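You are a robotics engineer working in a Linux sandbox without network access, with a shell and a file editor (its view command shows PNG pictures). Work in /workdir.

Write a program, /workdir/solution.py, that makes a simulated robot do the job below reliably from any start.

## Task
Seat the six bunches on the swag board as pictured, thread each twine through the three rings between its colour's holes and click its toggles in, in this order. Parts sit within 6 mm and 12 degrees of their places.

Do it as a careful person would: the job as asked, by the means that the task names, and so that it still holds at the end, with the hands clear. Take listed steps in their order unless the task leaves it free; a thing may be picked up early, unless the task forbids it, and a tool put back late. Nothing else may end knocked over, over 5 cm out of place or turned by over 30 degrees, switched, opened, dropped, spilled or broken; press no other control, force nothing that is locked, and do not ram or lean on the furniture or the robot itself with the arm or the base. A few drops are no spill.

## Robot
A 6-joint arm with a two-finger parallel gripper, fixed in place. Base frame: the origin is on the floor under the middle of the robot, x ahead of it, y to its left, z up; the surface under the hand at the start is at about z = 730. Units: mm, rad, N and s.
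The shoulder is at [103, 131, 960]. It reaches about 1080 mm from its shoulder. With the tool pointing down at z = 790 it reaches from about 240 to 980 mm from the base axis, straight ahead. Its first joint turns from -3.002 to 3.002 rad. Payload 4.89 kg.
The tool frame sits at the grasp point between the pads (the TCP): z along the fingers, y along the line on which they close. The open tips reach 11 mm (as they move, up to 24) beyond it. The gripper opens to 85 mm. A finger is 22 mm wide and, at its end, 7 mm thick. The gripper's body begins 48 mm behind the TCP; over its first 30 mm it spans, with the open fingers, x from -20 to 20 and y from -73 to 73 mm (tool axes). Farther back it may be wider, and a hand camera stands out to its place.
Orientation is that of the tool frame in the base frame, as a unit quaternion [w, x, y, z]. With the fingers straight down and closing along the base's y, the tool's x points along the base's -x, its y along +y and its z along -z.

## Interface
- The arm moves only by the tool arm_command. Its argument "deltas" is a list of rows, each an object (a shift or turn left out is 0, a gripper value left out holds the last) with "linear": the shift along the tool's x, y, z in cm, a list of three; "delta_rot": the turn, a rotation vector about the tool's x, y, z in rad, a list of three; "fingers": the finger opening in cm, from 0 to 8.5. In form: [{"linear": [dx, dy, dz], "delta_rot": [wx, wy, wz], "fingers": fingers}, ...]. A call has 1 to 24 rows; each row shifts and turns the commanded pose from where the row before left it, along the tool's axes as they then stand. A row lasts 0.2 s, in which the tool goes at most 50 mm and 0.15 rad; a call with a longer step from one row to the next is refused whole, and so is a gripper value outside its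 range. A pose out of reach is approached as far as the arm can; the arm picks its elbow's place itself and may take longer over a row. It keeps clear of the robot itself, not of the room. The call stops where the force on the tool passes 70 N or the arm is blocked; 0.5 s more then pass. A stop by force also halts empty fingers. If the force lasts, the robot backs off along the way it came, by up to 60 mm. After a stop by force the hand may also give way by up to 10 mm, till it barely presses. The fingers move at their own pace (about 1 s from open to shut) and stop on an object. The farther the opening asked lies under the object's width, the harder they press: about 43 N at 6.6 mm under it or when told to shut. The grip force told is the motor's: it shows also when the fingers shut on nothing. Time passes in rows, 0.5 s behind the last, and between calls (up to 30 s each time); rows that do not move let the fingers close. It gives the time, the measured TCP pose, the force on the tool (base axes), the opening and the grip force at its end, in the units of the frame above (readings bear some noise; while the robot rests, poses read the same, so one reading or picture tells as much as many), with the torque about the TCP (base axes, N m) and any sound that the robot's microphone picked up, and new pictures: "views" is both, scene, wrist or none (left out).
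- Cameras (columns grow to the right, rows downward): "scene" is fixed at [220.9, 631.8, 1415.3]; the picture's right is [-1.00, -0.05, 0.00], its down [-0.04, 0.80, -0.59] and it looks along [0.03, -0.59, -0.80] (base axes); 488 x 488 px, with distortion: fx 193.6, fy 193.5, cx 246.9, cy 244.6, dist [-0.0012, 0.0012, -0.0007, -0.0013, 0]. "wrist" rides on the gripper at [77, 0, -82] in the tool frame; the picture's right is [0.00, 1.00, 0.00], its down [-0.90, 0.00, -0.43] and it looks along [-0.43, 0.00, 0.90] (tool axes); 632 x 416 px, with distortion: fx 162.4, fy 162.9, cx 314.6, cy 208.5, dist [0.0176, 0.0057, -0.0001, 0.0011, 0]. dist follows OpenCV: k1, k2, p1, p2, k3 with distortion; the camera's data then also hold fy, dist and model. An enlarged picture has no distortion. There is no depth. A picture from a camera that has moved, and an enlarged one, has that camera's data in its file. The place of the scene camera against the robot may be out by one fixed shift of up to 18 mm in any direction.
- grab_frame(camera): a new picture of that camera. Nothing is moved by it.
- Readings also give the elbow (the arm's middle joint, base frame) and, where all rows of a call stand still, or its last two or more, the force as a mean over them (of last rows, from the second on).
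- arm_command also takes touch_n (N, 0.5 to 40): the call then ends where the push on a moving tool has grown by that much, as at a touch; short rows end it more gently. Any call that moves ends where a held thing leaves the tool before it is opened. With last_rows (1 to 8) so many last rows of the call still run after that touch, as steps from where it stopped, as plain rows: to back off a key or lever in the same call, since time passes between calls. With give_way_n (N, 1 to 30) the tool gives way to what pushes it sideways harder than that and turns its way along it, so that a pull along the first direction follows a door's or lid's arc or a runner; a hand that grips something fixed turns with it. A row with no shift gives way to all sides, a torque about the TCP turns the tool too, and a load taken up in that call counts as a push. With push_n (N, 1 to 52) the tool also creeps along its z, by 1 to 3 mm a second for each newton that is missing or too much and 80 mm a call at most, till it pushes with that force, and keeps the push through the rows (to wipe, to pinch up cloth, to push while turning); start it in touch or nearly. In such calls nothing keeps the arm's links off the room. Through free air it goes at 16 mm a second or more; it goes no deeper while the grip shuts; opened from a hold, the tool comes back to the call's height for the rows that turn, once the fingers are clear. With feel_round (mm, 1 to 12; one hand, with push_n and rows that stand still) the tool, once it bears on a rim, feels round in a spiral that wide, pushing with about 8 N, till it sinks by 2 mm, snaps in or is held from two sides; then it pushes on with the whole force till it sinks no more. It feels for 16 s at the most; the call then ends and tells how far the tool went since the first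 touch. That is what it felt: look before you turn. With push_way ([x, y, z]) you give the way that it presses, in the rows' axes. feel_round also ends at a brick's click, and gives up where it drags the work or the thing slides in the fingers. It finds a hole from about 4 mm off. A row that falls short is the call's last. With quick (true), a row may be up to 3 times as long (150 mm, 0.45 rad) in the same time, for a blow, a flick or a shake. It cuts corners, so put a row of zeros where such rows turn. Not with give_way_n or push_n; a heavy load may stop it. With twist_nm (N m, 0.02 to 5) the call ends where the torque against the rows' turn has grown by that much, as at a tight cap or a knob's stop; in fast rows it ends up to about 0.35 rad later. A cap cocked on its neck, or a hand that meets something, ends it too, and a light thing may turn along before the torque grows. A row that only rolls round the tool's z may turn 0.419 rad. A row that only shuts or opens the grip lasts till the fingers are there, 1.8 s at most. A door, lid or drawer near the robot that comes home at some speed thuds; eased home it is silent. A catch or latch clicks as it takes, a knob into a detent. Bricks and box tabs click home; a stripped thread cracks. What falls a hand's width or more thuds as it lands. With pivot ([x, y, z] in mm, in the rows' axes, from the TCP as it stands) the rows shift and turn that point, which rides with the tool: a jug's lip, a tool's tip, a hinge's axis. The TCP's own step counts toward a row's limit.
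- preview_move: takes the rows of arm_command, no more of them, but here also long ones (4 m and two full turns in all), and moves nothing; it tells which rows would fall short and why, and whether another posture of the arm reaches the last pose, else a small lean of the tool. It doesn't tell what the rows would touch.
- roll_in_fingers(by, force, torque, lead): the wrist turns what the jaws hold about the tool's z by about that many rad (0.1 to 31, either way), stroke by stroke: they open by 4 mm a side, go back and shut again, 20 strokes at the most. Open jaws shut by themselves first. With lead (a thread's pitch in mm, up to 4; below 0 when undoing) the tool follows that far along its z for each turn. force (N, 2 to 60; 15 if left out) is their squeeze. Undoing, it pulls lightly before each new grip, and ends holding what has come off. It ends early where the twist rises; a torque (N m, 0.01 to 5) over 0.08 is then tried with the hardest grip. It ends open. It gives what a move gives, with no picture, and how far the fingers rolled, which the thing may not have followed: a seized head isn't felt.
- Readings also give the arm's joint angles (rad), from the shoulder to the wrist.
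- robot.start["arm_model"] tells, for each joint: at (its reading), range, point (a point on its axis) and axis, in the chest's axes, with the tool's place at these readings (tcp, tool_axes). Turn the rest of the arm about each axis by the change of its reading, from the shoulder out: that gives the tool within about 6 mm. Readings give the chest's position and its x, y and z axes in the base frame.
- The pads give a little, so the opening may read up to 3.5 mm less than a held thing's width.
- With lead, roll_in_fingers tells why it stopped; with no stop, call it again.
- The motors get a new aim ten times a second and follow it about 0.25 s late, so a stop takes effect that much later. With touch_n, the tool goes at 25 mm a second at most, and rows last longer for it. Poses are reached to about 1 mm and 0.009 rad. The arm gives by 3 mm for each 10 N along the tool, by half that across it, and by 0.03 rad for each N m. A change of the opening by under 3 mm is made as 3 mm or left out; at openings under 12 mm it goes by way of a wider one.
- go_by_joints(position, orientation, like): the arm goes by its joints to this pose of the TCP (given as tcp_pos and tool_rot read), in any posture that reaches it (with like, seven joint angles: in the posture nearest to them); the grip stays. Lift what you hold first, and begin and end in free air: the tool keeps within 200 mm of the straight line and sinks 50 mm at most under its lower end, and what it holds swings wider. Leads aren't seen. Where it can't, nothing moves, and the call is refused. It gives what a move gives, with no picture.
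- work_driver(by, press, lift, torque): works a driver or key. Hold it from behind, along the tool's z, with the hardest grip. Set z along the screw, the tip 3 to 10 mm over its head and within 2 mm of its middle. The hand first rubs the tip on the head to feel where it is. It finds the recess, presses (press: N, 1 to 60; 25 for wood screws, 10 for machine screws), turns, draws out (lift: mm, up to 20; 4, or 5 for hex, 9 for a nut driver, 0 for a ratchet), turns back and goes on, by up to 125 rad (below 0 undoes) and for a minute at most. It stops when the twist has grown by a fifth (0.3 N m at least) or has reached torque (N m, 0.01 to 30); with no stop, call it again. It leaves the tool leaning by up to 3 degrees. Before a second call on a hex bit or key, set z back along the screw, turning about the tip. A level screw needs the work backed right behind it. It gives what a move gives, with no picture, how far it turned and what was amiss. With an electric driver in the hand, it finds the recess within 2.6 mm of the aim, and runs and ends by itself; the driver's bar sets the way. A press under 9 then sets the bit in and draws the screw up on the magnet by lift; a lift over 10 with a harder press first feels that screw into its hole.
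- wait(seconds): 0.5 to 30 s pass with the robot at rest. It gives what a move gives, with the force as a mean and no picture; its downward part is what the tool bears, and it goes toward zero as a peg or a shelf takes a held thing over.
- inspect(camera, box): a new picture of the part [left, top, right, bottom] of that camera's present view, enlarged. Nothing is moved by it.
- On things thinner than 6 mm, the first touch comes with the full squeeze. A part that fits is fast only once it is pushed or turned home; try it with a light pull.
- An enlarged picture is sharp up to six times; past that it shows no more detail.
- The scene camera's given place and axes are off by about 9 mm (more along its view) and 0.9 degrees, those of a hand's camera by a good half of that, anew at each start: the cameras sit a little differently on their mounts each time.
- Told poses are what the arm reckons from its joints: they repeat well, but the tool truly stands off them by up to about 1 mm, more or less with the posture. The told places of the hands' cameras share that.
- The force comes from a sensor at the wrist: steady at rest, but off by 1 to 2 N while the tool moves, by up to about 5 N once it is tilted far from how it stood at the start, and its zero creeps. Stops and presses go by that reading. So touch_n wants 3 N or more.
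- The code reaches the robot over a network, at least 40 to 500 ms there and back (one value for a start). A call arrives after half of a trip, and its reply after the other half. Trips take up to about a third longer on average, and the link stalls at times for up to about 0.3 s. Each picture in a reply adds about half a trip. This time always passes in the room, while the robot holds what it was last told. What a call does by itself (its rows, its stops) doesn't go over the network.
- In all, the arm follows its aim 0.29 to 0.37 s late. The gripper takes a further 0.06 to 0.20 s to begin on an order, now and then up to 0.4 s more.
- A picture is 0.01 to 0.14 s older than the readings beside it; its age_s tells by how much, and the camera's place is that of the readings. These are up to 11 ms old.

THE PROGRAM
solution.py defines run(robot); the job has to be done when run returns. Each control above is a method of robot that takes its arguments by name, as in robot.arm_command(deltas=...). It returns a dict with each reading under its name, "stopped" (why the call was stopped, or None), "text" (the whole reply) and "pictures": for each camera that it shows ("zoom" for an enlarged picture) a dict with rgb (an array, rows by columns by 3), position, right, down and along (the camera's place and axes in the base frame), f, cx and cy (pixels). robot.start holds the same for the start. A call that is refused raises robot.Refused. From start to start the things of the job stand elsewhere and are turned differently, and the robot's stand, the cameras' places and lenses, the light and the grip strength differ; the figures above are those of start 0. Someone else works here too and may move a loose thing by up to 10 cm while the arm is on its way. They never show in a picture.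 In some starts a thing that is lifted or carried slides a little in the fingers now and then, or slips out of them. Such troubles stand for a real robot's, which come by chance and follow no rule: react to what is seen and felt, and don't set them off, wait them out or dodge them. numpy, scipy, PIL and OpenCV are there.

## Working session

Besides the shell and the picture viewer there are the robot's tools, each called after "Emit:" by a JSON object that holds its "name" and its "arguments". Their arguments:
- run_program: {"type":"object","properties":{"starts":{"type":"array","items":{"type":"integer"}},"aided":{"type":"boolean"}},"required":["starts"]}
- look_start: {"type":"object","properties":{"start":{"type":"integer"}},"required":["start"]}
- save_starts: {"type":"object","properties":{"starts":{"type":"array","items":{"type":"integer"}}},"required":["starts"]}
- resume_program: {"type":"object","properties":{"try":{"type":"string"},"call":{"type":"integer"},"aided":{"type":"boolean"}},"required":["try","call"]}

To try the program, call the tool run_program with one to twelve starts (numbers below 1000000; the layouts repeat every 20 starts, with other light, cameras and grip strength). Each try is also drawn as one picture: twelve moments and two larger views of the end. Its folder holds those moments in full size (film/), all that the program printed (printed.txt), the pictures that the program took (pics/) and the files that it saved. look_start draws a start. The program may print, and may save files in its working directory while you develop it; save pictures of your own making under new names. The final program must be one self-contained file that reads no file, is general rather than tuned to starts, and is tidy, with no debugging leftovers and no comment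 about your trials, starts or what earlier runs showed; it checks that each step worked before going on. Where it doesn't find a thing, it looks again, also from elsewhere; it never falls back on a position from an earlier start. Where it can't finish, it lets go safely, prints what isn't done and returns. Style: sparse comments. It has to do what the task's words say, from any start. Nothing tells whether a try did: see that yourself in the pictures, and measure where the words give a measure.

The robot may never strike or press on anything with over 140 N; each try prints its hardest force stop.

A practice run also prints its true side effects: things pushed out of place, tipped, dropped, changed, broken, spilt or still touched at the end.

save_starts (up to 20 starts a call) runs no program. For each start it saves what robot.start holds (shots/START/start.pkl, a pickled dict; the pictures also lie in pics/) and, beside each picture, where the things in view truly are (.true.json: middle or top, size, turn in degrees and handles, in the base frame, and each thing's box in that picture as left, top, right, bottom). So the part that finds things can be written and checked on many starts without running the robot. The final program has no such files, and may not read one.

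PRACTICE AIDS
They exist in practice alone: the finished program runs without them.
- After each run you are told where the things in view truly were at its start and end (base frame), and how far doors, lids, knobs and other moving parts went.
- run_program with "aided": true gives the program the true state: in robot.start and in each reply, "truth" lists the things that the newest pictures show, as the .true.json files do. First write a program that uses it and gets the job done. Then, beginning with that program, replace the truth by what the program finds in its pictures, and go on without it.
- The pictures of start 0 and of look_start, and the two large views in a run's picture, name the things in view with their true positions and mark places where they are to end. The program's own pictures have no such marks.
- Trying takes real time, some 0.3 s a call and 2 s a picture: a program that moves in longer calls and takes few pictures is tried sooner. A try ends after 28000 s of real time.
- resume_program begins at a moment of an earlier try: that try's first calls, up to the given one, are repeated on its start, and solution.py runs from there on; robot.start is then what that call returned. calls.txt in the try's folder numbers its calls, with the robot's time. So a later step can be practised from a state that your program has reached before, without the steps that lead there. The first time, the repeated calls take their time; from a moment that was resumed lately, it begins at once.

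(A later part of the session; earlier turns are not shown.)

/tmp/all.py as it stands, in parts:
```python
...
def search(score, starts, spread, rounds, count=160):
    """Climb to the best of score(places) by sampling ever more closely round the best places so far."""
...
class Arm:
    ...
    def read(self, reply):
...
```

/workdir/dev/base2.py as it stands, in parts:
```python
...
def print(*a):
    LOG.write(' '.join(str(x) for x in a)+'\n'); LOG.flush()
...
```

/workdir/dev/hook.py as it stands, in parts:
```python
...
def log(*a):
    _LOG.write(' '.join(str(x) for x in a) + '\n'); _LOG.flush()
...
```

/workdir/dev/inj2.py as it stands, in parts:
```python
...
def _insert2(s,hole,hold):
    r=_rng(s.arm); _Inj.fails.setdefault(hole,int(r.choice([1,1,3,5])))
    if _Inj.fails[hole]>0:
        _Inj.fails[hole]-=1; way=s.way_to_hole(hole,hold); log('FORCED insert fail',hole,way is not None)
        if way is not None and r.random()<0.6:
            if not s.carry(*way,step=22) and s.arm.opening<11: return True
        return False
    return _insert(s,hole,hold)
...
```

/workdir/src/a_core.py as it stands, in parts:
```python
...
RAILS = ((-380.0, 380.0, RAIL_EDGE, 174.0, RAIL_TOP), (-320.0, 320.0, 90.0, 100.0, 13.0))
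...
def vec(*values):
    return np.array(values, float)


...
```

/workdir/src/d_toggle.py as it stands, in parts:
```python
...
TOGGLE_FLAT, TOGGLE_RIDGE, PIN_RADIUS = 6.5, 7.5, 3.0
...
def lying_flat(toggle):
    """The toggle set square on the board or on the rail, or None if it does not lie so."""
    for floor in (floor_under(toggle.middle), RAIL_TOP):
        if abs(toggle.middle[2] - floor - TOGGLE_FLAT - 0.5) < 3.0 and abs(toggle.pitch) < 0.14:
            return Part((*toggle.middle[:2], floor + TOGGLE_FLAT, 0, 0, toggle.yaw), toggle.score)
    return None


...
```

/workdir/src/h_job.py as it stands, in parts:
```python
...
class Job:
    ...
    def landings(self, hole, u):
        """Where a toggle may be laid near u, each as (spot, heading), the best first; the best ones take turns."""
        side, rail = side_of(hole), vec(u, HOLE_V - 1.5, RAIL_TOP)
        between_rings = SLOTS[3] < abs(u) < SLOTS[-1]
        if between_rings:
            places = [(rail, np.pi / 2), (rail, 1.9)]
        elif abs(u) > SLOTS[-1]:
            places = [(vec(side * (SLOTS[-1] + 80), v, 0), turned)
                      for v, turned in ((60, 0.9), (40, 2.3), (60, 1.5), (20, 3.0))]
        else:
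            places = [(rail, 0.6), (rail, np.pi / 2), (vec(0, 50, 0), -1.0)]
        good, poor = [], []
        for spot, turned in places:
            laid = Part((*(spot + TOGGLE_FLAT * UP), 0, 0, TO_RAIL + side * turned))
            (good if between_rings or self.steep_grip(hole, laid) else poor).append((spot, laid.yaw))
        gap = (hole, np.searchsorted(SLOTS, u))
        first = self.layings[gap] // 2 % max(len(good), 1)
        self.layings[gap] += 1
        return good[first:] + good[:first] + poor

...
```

```bash
cd /workdir && dev/sm 057; grep -c FORCED runs/057_*/log.txt
```

```text
057_start200: DONE | seats 6 feed 7 draw 6 fetch 5 tow 0 roll 0 line 0 ins 4 press 0 snap 4 miss 0 drop 0 lost 1 short 1 cannot 50 cpu 108
057_start201: DONE | seats 7 feed 6 draw 7 fetch 5 tow 1 roll 1 line 0 ins 4 press 0 snap 4 miss 0 drop 0 lost 0 short 1 cannot 5 cpu 106
057_start202: DONE | seats 6 feed 6 draw 6 fetch 4 tow 0 roll 0 line 0 ins 4 press 0 snap 4 miss 0 drop 0 lost 0 short 0 cannot 20 cpu 97
057_start203: DONE | seats 6 feed 6 draw 6 fetch 9 tow 0 roll 0 line 0 ins 4 press 1 snap 4 miss 3 drop 0 lost 0 short 3 cannot 3 cpu 118
057_start204: DONE | seats 6 feed 6 draw 6 fetch 7 tow 0 roll 0 line 0 ins 4 press 0 snap 4 miss 0 drop 0 lost 0 short 0 cannot 9 cpu 110
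057_start208: DONE | seats 6 feed 6 draw 6 fetch 7 tow 0 roll 0 line 0 ins 4 press 2 snap 4 miss 3 drop 0 lost 0 short 2 cannot 5 cpu 111
057_start209: DONE | seats 6 feed 6 draw 6 fetch 9 tow 0 roll 0 line 0 ins 4 press 0 snap 4 miss 0 drop 0 lost 0 short 1 cannot 8 cpu 114
057_start212: DONE | seats 6 feed 6 draw 6 fetch 6 tow 0 roll 0 line 0 ins 4 press 1 snap 4 miss 0 drop 0 lost 0 short 0 cannot 8 cpu 112
057_start215: DONE | seats 6 feed 6 draw 6 fetch 14 tow 0 roll 0 line 0 ins 4 press 0 snap 4 miss 6 drop 0 lost 0 short 2 cannot 5 cpu 145
057_start216: DONE | seats 6 feed 6 draw 6 fetch 10 tow 0 roll 0 line 0 ins 4 press 0 snap 4 miss 0 drop 0 lost 0 short 0 cannot 33 cpu 129
runs/057_start200/log.txt:15
runs/057_start201/log.txt:12
runs/057_start202/log.txt:13
runs/057_start203/log.txt:13
runs/057_start204/log.txt:10
runs/057_start208/log.txt:11
runs/057_start209/log.txt:13
runs/057_start212/log.txt:16
runs/057_start215/log.txt:19
runs/057_start216/log.txt:23
```

```bash
cd /workdir && grep -n "STOP" runs/057_start208/log.txt | grep -v "as much as was" | cut -c1-220; n=$(grep -n "STOP" runs/057_start208/log.txt | grep -v "as much as was" | grep -v "STOP None" | head -1 | cut -d: -f1); sed -n "$((n-32)),$((n+14))p" runs/057_start208/log.txt | cut -c1-170
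```

```text
589:#478 move [-386.1   35.4   44.5] [38. 52.  0.] err [ 17.   13.9 -16.3] F [ 0.4  0.6 -1.5] o 19.6 STOP None 817.8
869:#756 move [-7.7 47.  48. ] [31. -2.  0.] err [ 0.3 -0.5  6.3] F [ 0.1 -0.1  0.7] o 19.9 STOP None 1292.1sed: invalid option -- '3'
Usage: sed [OPTION]... {script-only-if-no-other-script} [input-file]...

  -n, --quiet, --silent
                 suppress automatic printing of pattern space
      --debug
                 annotate program execution
  -e script, --expression=script
                 add the script to the commands to be executed
  -f script-file, --file=script-file
                 add the contents of script-file to the commands to be executed
  --follow-symlinks
                 follow symlinks when processing in place
  -i[SUFFIX], --in-place[=SUFFIX]
                 edit files in place (makes backup if SUFFIX supplied)
  -l N, --line-length=N
                 specify the desired line-wrap length for the 'l' command
  --posix
                 disable all GNU extensions.
  -E, -r, --regexp-extended
                 use extended regular expressions in the script
                 (for portability use POSIX -E).
  -s, --separate
                 consider files as separate rather than as a single,
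                 continuous long stream.
      --sandbox
                 operate in sandbox mode (disable e/r/w commands).
  -u, --unbuffered
                 load minimal amounts of data from the input files and flush
                 the output buffers more often
  -z, --null-data
                 separate lines by NUL characters
      --help     display this help and exit
      --version  output version information and exit

If no -e, --expression, -f, or --file option is given, then the first
non-option argument is taken as the sed script to interpret.  All
remaining arguments are names of input files; if no input files are
specified, then the standard input is read.

GNU sed home page: <https://www.gnu.org/software/sed/>.
General help using GNU software: <https://www.gnu.org/gethelp/>.
```

```bash
cd /workdir && for s in 203 215 208; do echo == $s; grep -B7 "take = None" runs/057_start$s/log.txt | grep -v " look " | cut -c1-150 | sed 's/  */ /g' | head -24; done
```

```text
== 203
<< #764 best_grip = [Pose([-12. 47.5 5.6],[40.7 3.8 -0. ]), body, 20.00]
#765 move [-12. 47.5 48. ] [41. 4. -0.] err [0.1 0. 0.2] F [ 0.8 0.9 -1.8] o 19.6 1214.7
#767 move [-12. 47.5 5.6] [41. 4. -0.] err [-0. -0.3 0.2] F [ 0.6 0.2 -0.6] o 19.6 1217.8
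#768 fingers 0 7.6 26.7 F [ 0.2 3.1 12.3]
#769 fingers 20.0 20.0 0.1 F [ 0.4 0.7 -2.1]
#770 move [-12. 47.5 48. ] [41. 4. -0.] err [0.3 0.1 0.4] F [ 1. 1. -1.7] o 20.0 1223.3
<< #770 take = None
--
<< #793 best_grip = [Pose([-6.3 44.1 5.7],[34.8 3.4 0. ]), body, 20.00]
#794 move [-6.3 44.1 48. ] [35. 3. 0.] err [-0.2 -0.1 0.4] F [ 0.2 0.9 -1.4] o 19.6 1256.2
#796 move [-6.3 44.1 5.7] [35. 3. 0.] err [-0.6 0. 0.2] F [ 0.7 1.2 -1. ] o 19.6 1259.3
#797 fingers 0 7.6 26.9 F [ 0.7 3.5 12.2]
#798 fingers 20.0 20.0 0.0 F [ 0.8 0.9 -1.1]
#799 move [-6.3 44.1 48. ] [35. 3. 0.] err [-0.1 0.2 -0.4] F [ 0.7 0.8 -1.9] o 20.0 1265.1
<< #799 take = None
--
<< #838 best_grip = [Pose([ 68.8 133. 16.2],[-57.2 1.5 16. ]), pin, 12.00]
#840 move [ 61.1 128.1 48. ] [-57. 2. 16.] err [-0.1 -0.4 -0.2] F [-1.4 1.9 -1.8] o 11.5 1341.0
#842 move [ 68.8 133. 16.2] [-57. 2. 16.] err [ 0.2 -0. 0.3] F [-0.6 1. -2.1] o 11.5 1343.7
#843 fingers 0 0.4 26.9 F [-0.5 1.5 -2.2]
#844 fingers 12.0 12.4 0.2 F [-0.4 1.2 -1.8]
#845 move [ 61.1 128.1 48. ] [-57. 2. 16.] err [-0.1 -0.5 -0. ] F [-0.4 2. -2.8] o 12.4 1348.1
<< #845 take = None
== 215
<< #926 best_grip = [Pose([-11.1 49.7 7.6],[41.4 0.1 0. ]), body, 20.00]
#927 move [-11.1 49.7 48. ] [41. 0. 0.] err [ 0.1 -0.1 0.4] F [-0.1 0.6 0.2] o 19.4 1317.2
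#929 move [-11.1 49.7 7.6] [41. 0. 0.] err [-0.2 0.4 -0.6] F [-0.3 0.3 0.7] o 19.4 1319.9
#930 fingers 0 0.0 17.9 F [-1.7 3.3 10.4]
#931 fingers 20.0 20.2 0.0 F [-0.1 -0.1 0.3]
#932 move [-11.1 49.7 48. ] [41. 0. 0.] err [ 0.2 -0.2 0.5] F [-0.3 0.8 0. ] o 20.2 1324.9
<< #932 take = None
--
<< #937 best_grip = [Pose([-10.3 48.8 8.1],[42.9 1.2 0. ]), body, 20.00]
#938 move [-10.3 48.8 48. ] [43. 1. 0.] err [-0. 0.4 -0.2] F [-0.8 0.9 0.4] o 20.2 1333.3
#940 move [-10.3 48.8 8.1] [43. 1. 0.] err [-0.2 -0. -0.7] F [ 0.4 -0.1 0.6] o 20.2 1335.8
#941 fingers 0 0.0 17.8 F [-0.8 2.5 10.3]
#942 fingers 20.0 20.2 0.1 F [-0.4 -0.1 0. ]
#943 move [-10.3 48.8 48. ] [43. 1. 0.] err [-0.1 0.2 -0.3] F [-0.2 0.6 -0.5] o 20.2 1340.6
<< #943 take = None
--
<< #948 best_grip = [Pose([-9.3 47.8 8.1],[44.4 0.9 0. ]), body, 20.00]
#949 move [-9.3 47.8 48. ] [44. 1. 0.] err [-0.1 0.2 0.2] F [-0.1 0.4 0.5] o 20.2 1348.7
#951 move [-9.3 47.8 8.1] [44. 1. 0.] err [-0.5 -0.1 0.3] F [-0.1 0.9 -0.3] o 20.2 1351.4
#952 fingers 0 0.0 17.8 F [0.8 1.5 8.2]
#953 fingers 20.0 20.2 0.1 F [ 0.1 0.7 -0.7]
#954 move [-9.3 47.8 48. ] [44. 1. 0.] err [0.2 0.3 0. ] F [ 0.1 -0.4 -0.6] o 20.2 1356.6
<< #954 take = None
--
== 208
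<< #739 best_grip = [Pose([-7.5 46.5 6.8],[30.5 -4.9 0. ]), body, 20.00]
#740 move [-7.5 46.5 48. ] [30. -5. 0.] err [0.2 0.2 0.6] F [-0.3 0. 0.6] o 20.4 1264.4
#742 move [-7.5 46.5 6.8] [30. -5. 0.] err [ 0.2 0.1 -0.2] F [-0.7 -0.3 0.9] o 20.4 1267.6
#743 fingers 0 0.0 22.0 F [ 0.1 2.5 16. ]
#744 fingers 20.0 19.9 0.0 F [-0.4 -0.2 0.6]
#745 move [-7.5 46.5 48. ] [30. -5. 0.] err [-0.3 0.4 0.2] F [-0.2 0.2 0.4] o 19.9 1273.5
<< #745 take = None
--
<< #750 best_grip = [Pose([-7.7 47. 6.5],[30.9 -1.6 0. ]), body, 20.00]
#751 move [-7.7 47. 48. ] [31. -2. 0.] err [ 0.3 -0. -0.5] F [-0.1 -0.1 0.7] o 19.9 1283.7
#753 move [-7.7 47. 6.5] [31. -2. 0.] err [ 0.3 -0.4 -0.1] F [-0.2 -0.6 0.9] o 19.9 1287.0
#754 fingers 0 0.0 24.1 F [ 0.1 -0.6 1.1]
#755 fingers 20.0 19.9 0.2 F [ 0.1 -0.2 0.9]
#756 move [-7.7 47. 48. ] [31. -2. 0.] err [ 0.3 -0.5 6.3] F [ 0.1 -0.1 0.7] o 19.9 STOP None 1292.1
<< #756 take = None
--
<< #761 best_grip = [Pose([-8.2 47.4 7.4],[29.2 -3.1 -0. ]), body, 20.00]
#762 move [-8.2 47.4 48. ] [29. -3. -0.] err [-0.3 -0.2 -0.2] F [ 0.1 -0.5 1. ] o 19.9 1302.5
#764 move [-8.2 47.4 7.4] [29. -3. -0.] err [-0.2 0.5 -0. ] F [-0.6 -0.4 1. ] o 19.9 1305.8
#765 fingers 0 0.0 22.1 F [-0.2 2.9 14.5]
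#766 fingers 20.0 19.9 0.0 F [ 0.1 -0.3 0.8]
#767 move [-8.2 47.4 48. ] [29. -3. -0.] err [ 0.4 -0.2 0. ] F [-0.4 -0.2 1. ] o 19.9 1311.9
<< #767 take = None
```

```bash
cd /workdir && awk '/^#72[0-9] /,/^#770 /' runs/057_start208/log.txt | sed 's/  */ /g' | cut -c1-170 | head -60; cat dev/mont.py
```

```text
#720 look v189 work/g/plug/find_toggle/g/measure_toggle/look_at
<< #720 measure_toggle = [ 2.2 40.6 6.5] r0 p0.0 y32.5 s0.95 | blue toggle err [-1.6 -1.6 0.4] -56 90
>> #720 fetch 2 [ 2.2 40.6 6.5] r0 p0.0 y32.5 s0.95 51.00
<< #721 best_grip = [Pose([-4.5 36.3 2.5],[32.5 0. 0. ]), body, 20.00]
#722 move [-4.5 36.3 48. ] [33. 0. 0.] err [ 0. 0.4 -0. ] F [-0.7 -0.4 0.4] o 19.6 1238.8
#723 look v190 work/g/plug/g/fetch/take_somehow/take_toggle/_take2/g/take
#724 move [-4.5 36.3 2.5] [33. 0. 0.] err [0. 0.1 0.3] F [-0.1 -0.1 0.9] o 19.6 1242.3
#725 fingers 0 15.1 31.5 F [-0.2 -0.2 1.3]
<< #725 take = Hold([ 7.8 0. -3.7],-0)
#726 move [-4.5 36.3 44. ] [32. -0. 0.] err [-0.3 0.1 0.4] F [-0.6 -0.2 0.1] o 15.1 1246.0
>> #726 lay 2 Hold([ 7.8 0. -3.7],-0) 51.00
#731 move [-6.6 45.8 12.2] [33. -0. 0.] err [-0.2 0. -0.1] F [-0.1 0.1 0.9] o 14.8 1249.4
#732 move [-6.6 45.8 3.2] [33. -0. 0.] err [-0.3 0.1 0.1] F [-0.4 -0.1 1. ] o 14.8 1250.9
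#733 fingers 19.3 19.6 0.0 F [-0.4 -0.2 0.6]
#734 move [-6.7 45.8 50. ] [33. -0. 0.] err [-0.1 0.1 -0. ] F [-0.1 0. 0.6] o 19.6 1254.3
#735 move [-22.9 -21.6 66. ] [33. 0. 0.] err [ 0.6 -0.3 -0. ] F [-0.2 -0.4 0.2] o 26.3 1256.1
#736 look v191 work/g/plug/find_toggle/g/measure_toggle/look_at
#737 move [-74.7 60.2 66. ] [33. 0. 0.] err [-0.5 0. -0.4] F [-0.4 -0.1 -0.1] o 26.3 1258.3
#738 look v192 work/g/plug/find_toggle/g/measure_toggle/look_at
<< #738 measure_toggle = [-0.3 50.7 10.2] r-12 p-4.9 y30.5 s0.94 | blue toggle err [-1.9 -0.8 3.7] -58 90
>> #738 fetch 2 [-0.3 50.7 10.2] r-12 p-4.9 y30.5 s0.94 51.00
<< #739 best_grip = [Pose([-7.5 46.5 6.8],[30.5 -4.9 0. ]), body, 20.00]
#740 move [-7.5 46.5 48. ] [30. -5. 0.] err [0.2 0.2 0.6] F [-0.3 0. 0.6] o 20.4 1264.4
#741 look v193 work/g/plug/g/fetch/take_somehow/take_toggle/_take2/g/take
#742 move [-7.5 46.5 6.8] [30. -5. 0.] err [ 0.2 0.1 -0.2] F [-0.7 -0.3 0.9] o 20.4 1267.6
#743 fingers 0 0.0 22.0 F [ 0.1 2.5 16. ]
#744 fingers 20.0 19.9 0.0 F [-0.4 -0.2 0.6]
#745 move [-7.5 46.5 48. ] [30. -5. 0.] err [-0.3 0.4 0.2] F [-0.2 0.2 0.4] o 19.9 1273.5
<< #745 take = None
#746 move [-25.8 -20. 66. ] [30. 0. 0.] err [-0.1 0.2 -0.1] F [-0.1 0. 0.8] o 26.0 1275.3
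#747 look v194 work/g/plug/find_toggle/g/measure_toggle/look_at
#748 move [-73.5 63.2 66. ] [30. 0. 0.] err [ 0.1 -0.9 -0.1] F [-0.3 0. 0.7] o 26.0 1277.6
#749 look v195 work/g/plug/find_toggle/g/measure_toggle/look_at
<< #749 measure_toggle = [-0.8 51.2 10.2] r-10 p-1.6 y30.9 s0.94 | blue toggle err [-1.7 -1. 4. ] -58 90
>> #749 fetch 2 [-0.8 51.2 10.2] r-10 p-1.6 y30.9 s0.94 51.00
<< #750 best_grip = [Pose([-7.7 47. 6.5],[30.9 -1.6 0. ]), body, 20.00]
#751 move [-7.7 47. 48. ] [31. -2. 0.] err [ 0.3 -0. -0.5] F [-0.1 -0.1 0.7] o 19.9 1283.7
#752 look v196 work/g/plug/g/fetch/take_somehow/take_toggle/_take2/g/take
#753 move [-7.7 47. 6.5] [31. -2. 0.] err [ 0.3 -0.4 -0.1] F [-0.2 -0.6 0.9] o 19.9 1287.0
#754 fingers 0 0.0 24.1 F [ 0.1 -0.6 1.1]
#755 fingers 20.0 19.9 0.2 F [ 0.1 -0.2 0.9]
#756 move [-7.7 47. 48. ] [31. -2. 0.] err [ 0.3 -0.5 6.3] F [ 0.1 -0.1 0.7] o 19.9 STOP None 1292.1
<< #756 take = None
#757 move [-25.7 -19.7 66. ] [31. 0. 0.] err [-0. -0.2 -0.5] F [0.4 0.4 0.8] o 26.0 1293.9
#758 look v197 work/g/plug/find_toggle/g/measure_toggle/look_at
#759 move [-73.9 63. 66. ] [31. 0. 0.] err [-0.5 -0.2 0.5] F [-0.1 -0.7 0.8] o 26.0 1296.2
#760 look v198 work/g/plug/find_toggle/g/measure_toggle/look_at
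<< #760 measure_toggle = [-1. 51.4 11. ] r-12 p-3.1 y29.2 s0.94 | blue toggle err [-1.9 -0.9 4.7] -59 90
>> #760 fetch 2 [-1. 51.4 11. ] r-12 p-3.1 y29.2 s0.94 51.00
<< #761 best_grip = [Pose([-8.2 47.4 7.4],[29.2 -3.1 -0. ]), body, 20.00]
#762 move [-8.2 47.4 48. ] [29. -3. -0.] err [-0.3 -0.2 -0.2] F [ 0.1 -0.5 1. ] o 19.9 1302.5
#763 look v199 work/g/plug/g/fetch/take_somehow/take_toggle/_take2/g/take
#764 move [-8.2 47.4 7.4] [29. -3. -0.] err [-0.2 0.5 -0. ] F [-0.6 -0.4 1. ] o 19.9 1305.8
#765 fingers 0 0.0 22.1 F [-0.2 2.9 14.5]
#766 fingers 20.0 19.9 0.0 F [ 0.1 -0.3 0.8]
#767 move [-8.2 47.4 48. ] [29. -3. -0.] err [ 0.4 -0.2 0. ] F [-0.4 -0.2 1. ] o 19.9 1311.9
<< #767 take = None
#768 move [ 0. 0. 160.] [90. 0. 0.] err [ 0.7 -0.1 -0.8] F [-0.1 -0.1 0.5] o 30.0 1314.9
#769 move [ -0. 81. 160.] [90. 0. 0.] err [ 0.3 -0.1 -0.6] F [ 0.4 -0.4 1.1] o 30.0 1316.7
#770 look v200 work/g/plug/measure_board_again/measure_board
import sys,cv2,numpy as np
def m(names,out,cols=2,scale=1.0):
    ims=[cv2.imread(n if n.endswith('.png') else n+'.png') for n in names]
    for n,i in zip(names,ims): cv2.putText(i,n.split('/')[-1][-24:],(4,16),0,0.55,(0,255,255),1,cv2.LINE_AA)
    H=max(j.shape[0] for j in ims);Wd=max(j.shape[1] for j in ims)
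    ims=[cv2.copyMakeBorder(i,0,H-i.shape[0],0,Wd-i.shape[1],0) for i in ims]
    while len(ims)%cols: ims.append(np.zeros_like(ims[0]))
    im=np.vstack([np.hstack(ims[i:i+cols]) for i in range(0,len(ims),cols)])
    if scale!=1: im=cv2.resize(im,None,fx=scale,fy=scale,interpolation=cv2.INTER_AREA)
    cv2.imwrite(out,im)
if __name__=='__main__':
    m(sys.argv[4:],'/workdir/pics/'+sys.argv[1]+'.png',int(sys.argv[2]),float(sys.argv[3]))
```

```bash
cd /workdir && python3 - <<'EOF'
import cv2,numpy as np,re
def pair(run,ns):
    return [cv2.resize(cv2.imread(f'runs/{run}/v{n:03d}.jpg'),(480,316),interpolation=cv2.INTER_AREA) for n in ns]
rows=[np.hstack(pair('057_start208',(191,192,193)))]
for run,call in (('057_start215','#926'),('057_start203','#764')):
    L=open(f'runs/{run}/log.txt').read().split('\n'); i=[k for k,l in enumerate(L) if l.startswith('<< '+call+' best_grip')][0]
    ns=[int(re.search(r' v(\d+)',l).group(1)) for l in L[i-8:i+4] if ' look v' in l][-3:]
    print(run,ns,[l for l in L[i-4:i] if 'measure_toggle =' in l])
    rows.append(np.hstack(pair(run,ns)))
cv2.imwrite('pics/a.png',np.vstack(rows))
EOF
```

```text
057_start215 [227, 228, 229] ['<< #925 measure_toggle = [-5.1 54.9 11.6] r8 p0.1 y41.4 s0.88 | blue toggle err [ 0.1 -1.4  6.2] 132 90']
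057_start203 [193, 194, 195] ['<< #763 measure_toggle = [-6.1 52.6 10.7] r8 p-8.2 y40.7 s0.91 | blue toggle err [-0.5 -3.1  4.4] 128 90']
```

View /workdir/pics/a.png

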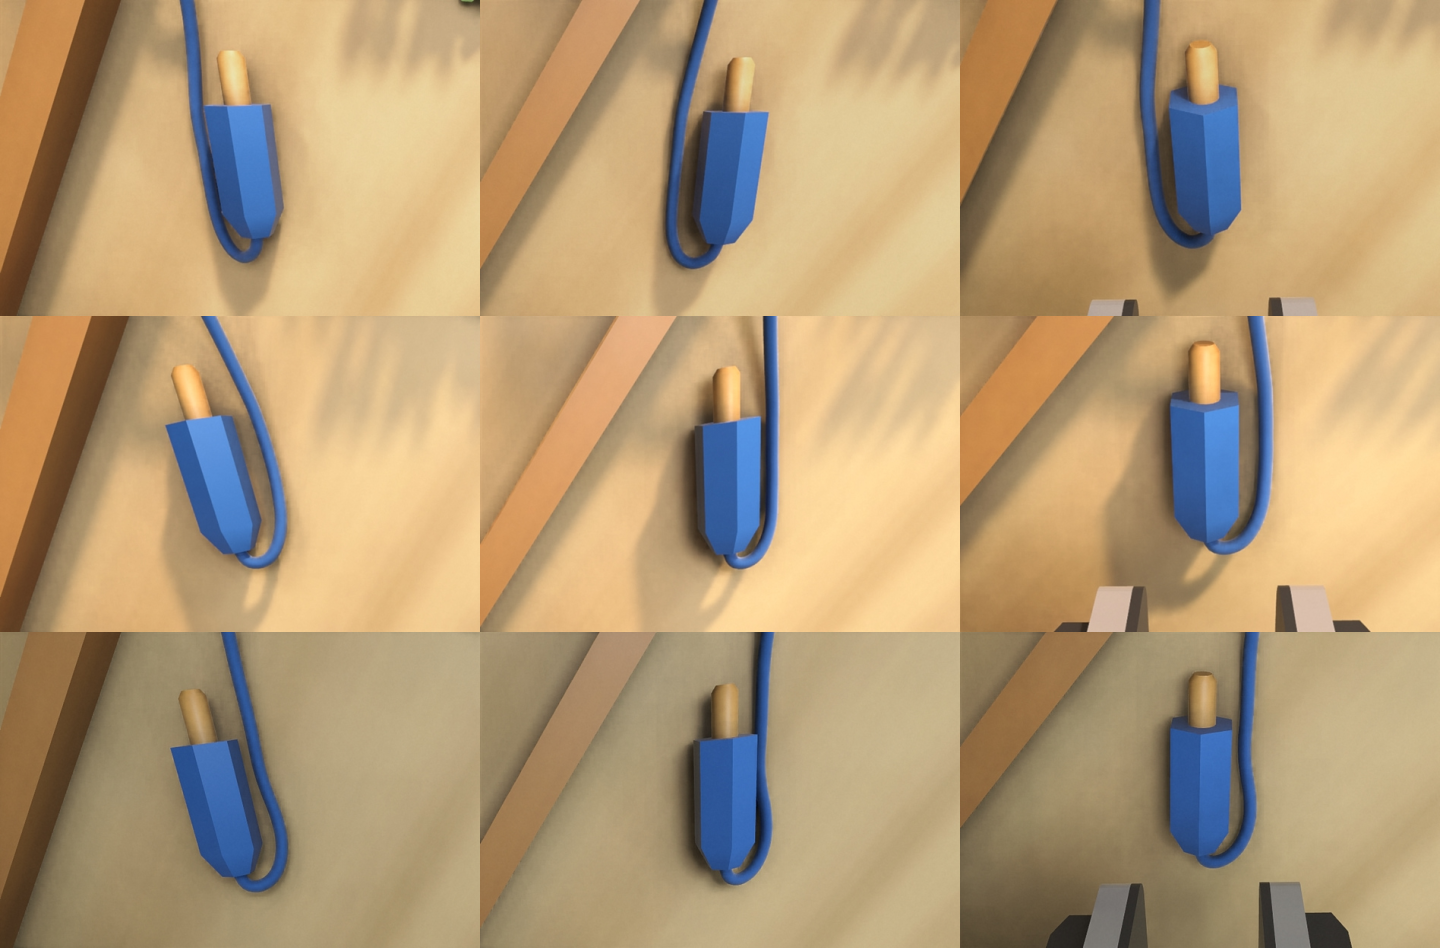

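```bash
cd /workdir && python3 - <<'EOF'
import re,glob,numpy as np
n=0
for f in sorted(glob.glob('runs/0[3-5]*/log.txt')):
    for l in open(f):
        m=re.match(r'<< #(\d+) measure_toggle = \[(.*?)\] r(-?\d+) p(\S+) y(\S+) s(\S+) \| (\w+) toggle err \[(.*?)\] (\S+) (\S+)',l)
        if not m: continue
        u,v,z=map(float,m.group(2).split()); p=float(m.group(4)); e=np.array(m.group(8).split(),float)
        if -160<v<70 and abs(u)<392:
            n+=1
            if (z!=6.5 or p!=0) and z<20: print(f.split('/')[1],m.group(1),(u,v,z),'p',p,'s',m.group(6),'err',e,'true tilt',m.group(10))
print(n)
EOF
```

```text
036_start35 441 (354.9, 60.9, 7.7) p 8.1 s 0.95 err [0.  0.2 0.3] true tilt 97
036_start41 752 (347.2, -70.6, 9.6) p -14.8 s 0.95 err [0.6 1.1 0.5] true tilt 77
036_start41 767 (355.2, 60.8, 8.0) p 8.4 s 0.94 err [ 0.5 -0.2  0.7] true tilt 96
036_start44 368 (340.5, 58.1, 8.5) p -10.2 s 0.99 err [ 1.  -0.3  0.4] true tilt 79
036_start44 383 (355.1, 59.2, 7.7) p 8.7 s 0.96 err [ 1.  -1.7  1.1] true tilt 97
041_start46 1052 (-356.2, 56.3, 8.5) p 11.3 s 0.99 err [-0.6 -0.7  0.2] true tilt 101
041_start46 1067 (-359.0, 60.8, 9.0) p 16.4 s 0.99 err [-0.1 -0.9  1.1] true tilt 106
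041_start46 1082 (-357.4, 59.7, 8.7) p 14.9 s 0.98 err [ 0.1 -0.7  0.7] true tilt 105
041_start46 1097 (-360.7, 61.2, 8.8) p 16.8 s 0.99 err [-0.7 -0.2  1. ] true tilt 106
041_start46 1112 (-356.1, 58.8, 8.9) p 14.0 s 0.99 err [-0.4 -1.1  0.8] true tilt 104
041_start46 1127 (-358.7, 58.7, 8.7) p 12.9 s 0.99 err [-0.5 -0.9  0.6] true tilt 102
041_start46 1142 (-361.1, 60.8, 8.5) p 13.7 s 0.99 err [-0.3 -0.1  0.4] true tilt 103
049_start62 380 (347.2, 48.1, 7.8) p 8.4 s 0.96 err [-0.6 -0.7 -0.2] true tilt 97
049_start62 673 (354.9, 60.0, 8.3) p 10.6 s 0.94 err [-0.4 -0.4 -0.6] true tilt 98
057_start201 400 (355.6, 60.5, 7.8) p 8.3 s 0.95 err [ 1.3  1.1 -0. ] true tilt 99
057_start202 489 (-357.0, 58.3, 8.8) p 12.1 s 0.98 err [-1.3 -0.5  1.3] true tilt 102
057_start202 508 (-358.6, 60.1, 8.1) p 13.0 s 0.99 err [-1.6 -0.3  0.6] true tilt 102
057_start203 622 (355.6, 56.9, 8.5) p 11.0 s 0.94 err [ 0.6 -1.4  0.8] true tilt 100
057_start203 763 (-6.1, 52.6, 10.7) p -8.2 s 0.91 err [-0.5 -3.1  4.4] true tilt 90
057_start203 792 (0.1, 48.6, 10.8) p -8.6 s 0.91 err [-1.  -2.4  4.5] true tilt 90
057_start204 418 (356.0, 56.1, 8.3) p 9.4 s 0.95 err [ 0.8 -0.4  1.5] true tilt 98
057_start208 738 (-0.3, 50.7, 10.2) p -4.9 s 0.94 err [-1.9 -0.8  3.7] true tilt 90
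057_start208 749 (-0.8, 51.2, 10.2) p -1.6 s 0.94 err [-1.7 -1.   4. ] true tilt 90
057_start208 760 (-1.0, 51.4, 11.0) p -3.1 s 0.94 err [-1.9 -0.9  4.7] true tilt 90
057_start209 391 (355.2, 60.4, 7.6) p 9.8 s 0.95 err [ 1.2  0.  -0.7] true tilt 98
057_start209 410 (355.1, 62.1, 8.1) p 10.4 s 0.95 err [ 1.2  0.1 -0.2] true tilt 98
057_start209 626 (-353.6, 61.9, 9.3) p -10.6 s 0.99 err [ 0.9 -0.5  0.4] true tilt 79
057_start209 645 (-353.8, 60.8, 9.4) p -9.2 s 0.99 err [ 0.9 -0.4 -0.3] true tilt 78
057_start212 566 (-354.6, 60.8, 7.9) p 8.6 s 0.99 err [-1.1  0.2 -0.1] true tilt 98
057_start215 925 (-5.1, 54.9, 11.6) p 0.1 s 0.88 err [ 0.1 -1.4  6.2] true tilt 90
057_start215 936 (-4.5, 54.2, 12.3) p 1.2 s 0.85 err [-0.1 -1.4  7. ] true tilt 90
057_start215 947 (-3.6, 53.4, 12.2) p 0.9 s 0.86 err [-0.  -1.4  6.9] true tilt 90
057_start215 971 (-3.4, 53.1, 11.4) p -1.2 s 0.93 err [ 0.2 -1.6  5.9] true tilt 90
057_start215 981 (-4.7, 45.2, 11.0) p -0.2 s 0.94 err [-0.5 -0.3  5.5] true tilt 90
057_start215 992 (-4.8, 45.3, 10.8) p -2.4 s 0.95 err [ 0.2 -1.   5.2] true tilt 90
057_start215 1003 (-4.3, 45.0, 11.0) p -1.9 s 0.94 err [-0.  -0.5  5.4] true tilt 90
057_start215 1014 (-4.9, 44.8, 10.8) p -5.8 s 0.92 err [-0.1 -1.3  5. ] true tilt 90
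057_start216 190 (-354.9, 59.4, 7.6) p 8.0 s 0.99 err [-0.1 -0.3  0.8] true tilt 97
057_start216 452 (354.7, 60.6, 7.7) p 10.4 s 0.93 err [1.6 0.1 0.1] true tilt 98
057_start216 986 (355.3, 60.2, 7.6) p 9.7 s 0.94 err [ 1.4 -0.6 -0.1] true tilt 99
057_start216 1005 (355.0, 59.8, 7.7) p 10.4 s 0.94 err [ 1.9 -0.5  0. ] true tilt 99
448
```

```bash
cd /workdir && python3 - <<'EOF'
p='src/d_toggle.py'
s=open(p).read()
old='''        if abs(toggle.middle[2] - floor - TOGGLE_FLAT - 0.5) < 3.0 and abs(toggle.pitch) < 0.14:
'''
new='''        # Twine close beside a toggle makes it seem higher, and on the open board nothing could hold it up.
        leeway = 7.0 if floor == 0 and toggle.middle[1] < RAILS[1][2] - 20 else 3.5
        if -2.5 < toggle.middle[2] - floor - TOGGLE_FLAT < leeway and abs(toggle.pitch) < 0.14:
'''
assert old in s
open(p,'w').write(s.replace(old,new))
p='src/h_job.py'
s=open(p).read()
old="(vec(0, 50, 0), -1.0)]"
assert old in s
open(p,'w').write(s.replace(old,"(vec(0, 45, 0), 0.0)]"))
EOF
for s in 200 216; do echo == $s; grep CANNOT runs/057_start$s/log.txt | sed 's/  */ /g; s/\.[0-9]*//g' | sort | uniq -c | sort -rn | head -5; done; grep -h "FORCED insert fail . False" runs/057_*/log.txt | sort | uniq -c; for f in runs/057_*/log.txt; do grep -H "STOP None" $f | sed 's/  */ /g' | cut -c6-150; done
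```

```text
== 200
      8 CANNOT Pose([-352 37 10],[-41 52 0 ])
      5 CANNOT Pose([-354 16 10],[-81 52 0 ])
      2 CANNOT Pose([-375 166 63 ],[165 -37 0 ])
      2 CANNOT Pose([-375 166 62],[165 -38 0])
      2 CANNOT Pose([-369 178 63 ],[140 -37 0 ])
== 216
      9 CANNOT Pose([352 62 10],[141 52 0 ])
      1 CANNOT Pose([-369 178 63 ],[140 -37 0 ])
      1 CANNOT Pose([-369 178 62],[140 -38 0])
      1 CANNOT Pose([-369 178 62],[140 -38 0 ])
      1 CANNOT Pose([-369 178 62],[140 -37 0 ])
057_start200/log.txt:#842 move [385.4 35.5 45. ] [142. 52. -0.] err [-12.8 9.9 -11.8] F [-2.4 0.4 1. ] o 19.5 STOP None 1155.4
057_start201/log.txt:#238 move [-205.2 115.9 14.2] [ 90. -28. 0.] err [-2.3 0.5 2.6] F [-6.2 4. 7.4] o 0.0 STOP None 458.8
057_start203/log.txt:#848 move [ 59.8 231.5 72.2] [302. 0. 0.] err [-50.5 -32.6 0.6] F [ 0.4 0.1 -1.4] o 26.5 STOP None 1352.0
057_start203/log.txt:#850 move [ 59.8 231.5 72.2] [302. 0. 0.] err [-0.5 -5.1 24.2] F [ 0.4 -0. -1.2] o 26.5 STOP None 1361.9
057_start203/log.txt:#931 move [ 28. 158. 13.] [45. 0. 0.] err [-0.2 -0.9 6.7] F [-0.2 2.5 20.6] o 13.1 STOP None 1483.4
057_start208/log.txt:#478 move [-386.1 35.4 44.5] [38. 52. 0.] err [ 17. 13.9 -16.3] F [ 0.4 0.6 -1.5] o 19.6 STOP None 817.8
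057_start208/log.txt:#756 move [-7.7 47. 48. ] [31. -2. 0.] err [ 0.3 -0.5 6.3] F [ 0.1 -0.1 0.7] o 19.9 STOP None 1292.1
057_start209/log.txt:#784 move [395. 57. 44.7] [176. 52. 0.] err [-18.5 2.4 -14.2] F [ 1.6 -1.2 -1.2] o 19.5 STOP None 1369.9
057_start215/log.txt:#755 move [394.7 56.6 45.4] [176. 52. 0.] err [-18.3 1.9 -14.3] F [-1.2 0.2 1.1] o 19.4 STOP None 1081.8
057_start215/log.txt:#778 move [394.8 57.2 45.2] [176. 52. -0.] err [-17.4 1.6 -13.3] F [-2.1 0.6 1.1] o 18.0 STOP None 1113.4
```

```bash
cd /workdir && sed -i 's/r.choice(\[1,1,3,5\])/r.choice([1,3,5,7] if hole in (0,3) else [1,5,6])/' dev/inj2.py && dev/mk inj2
```

```text
(no output)
```

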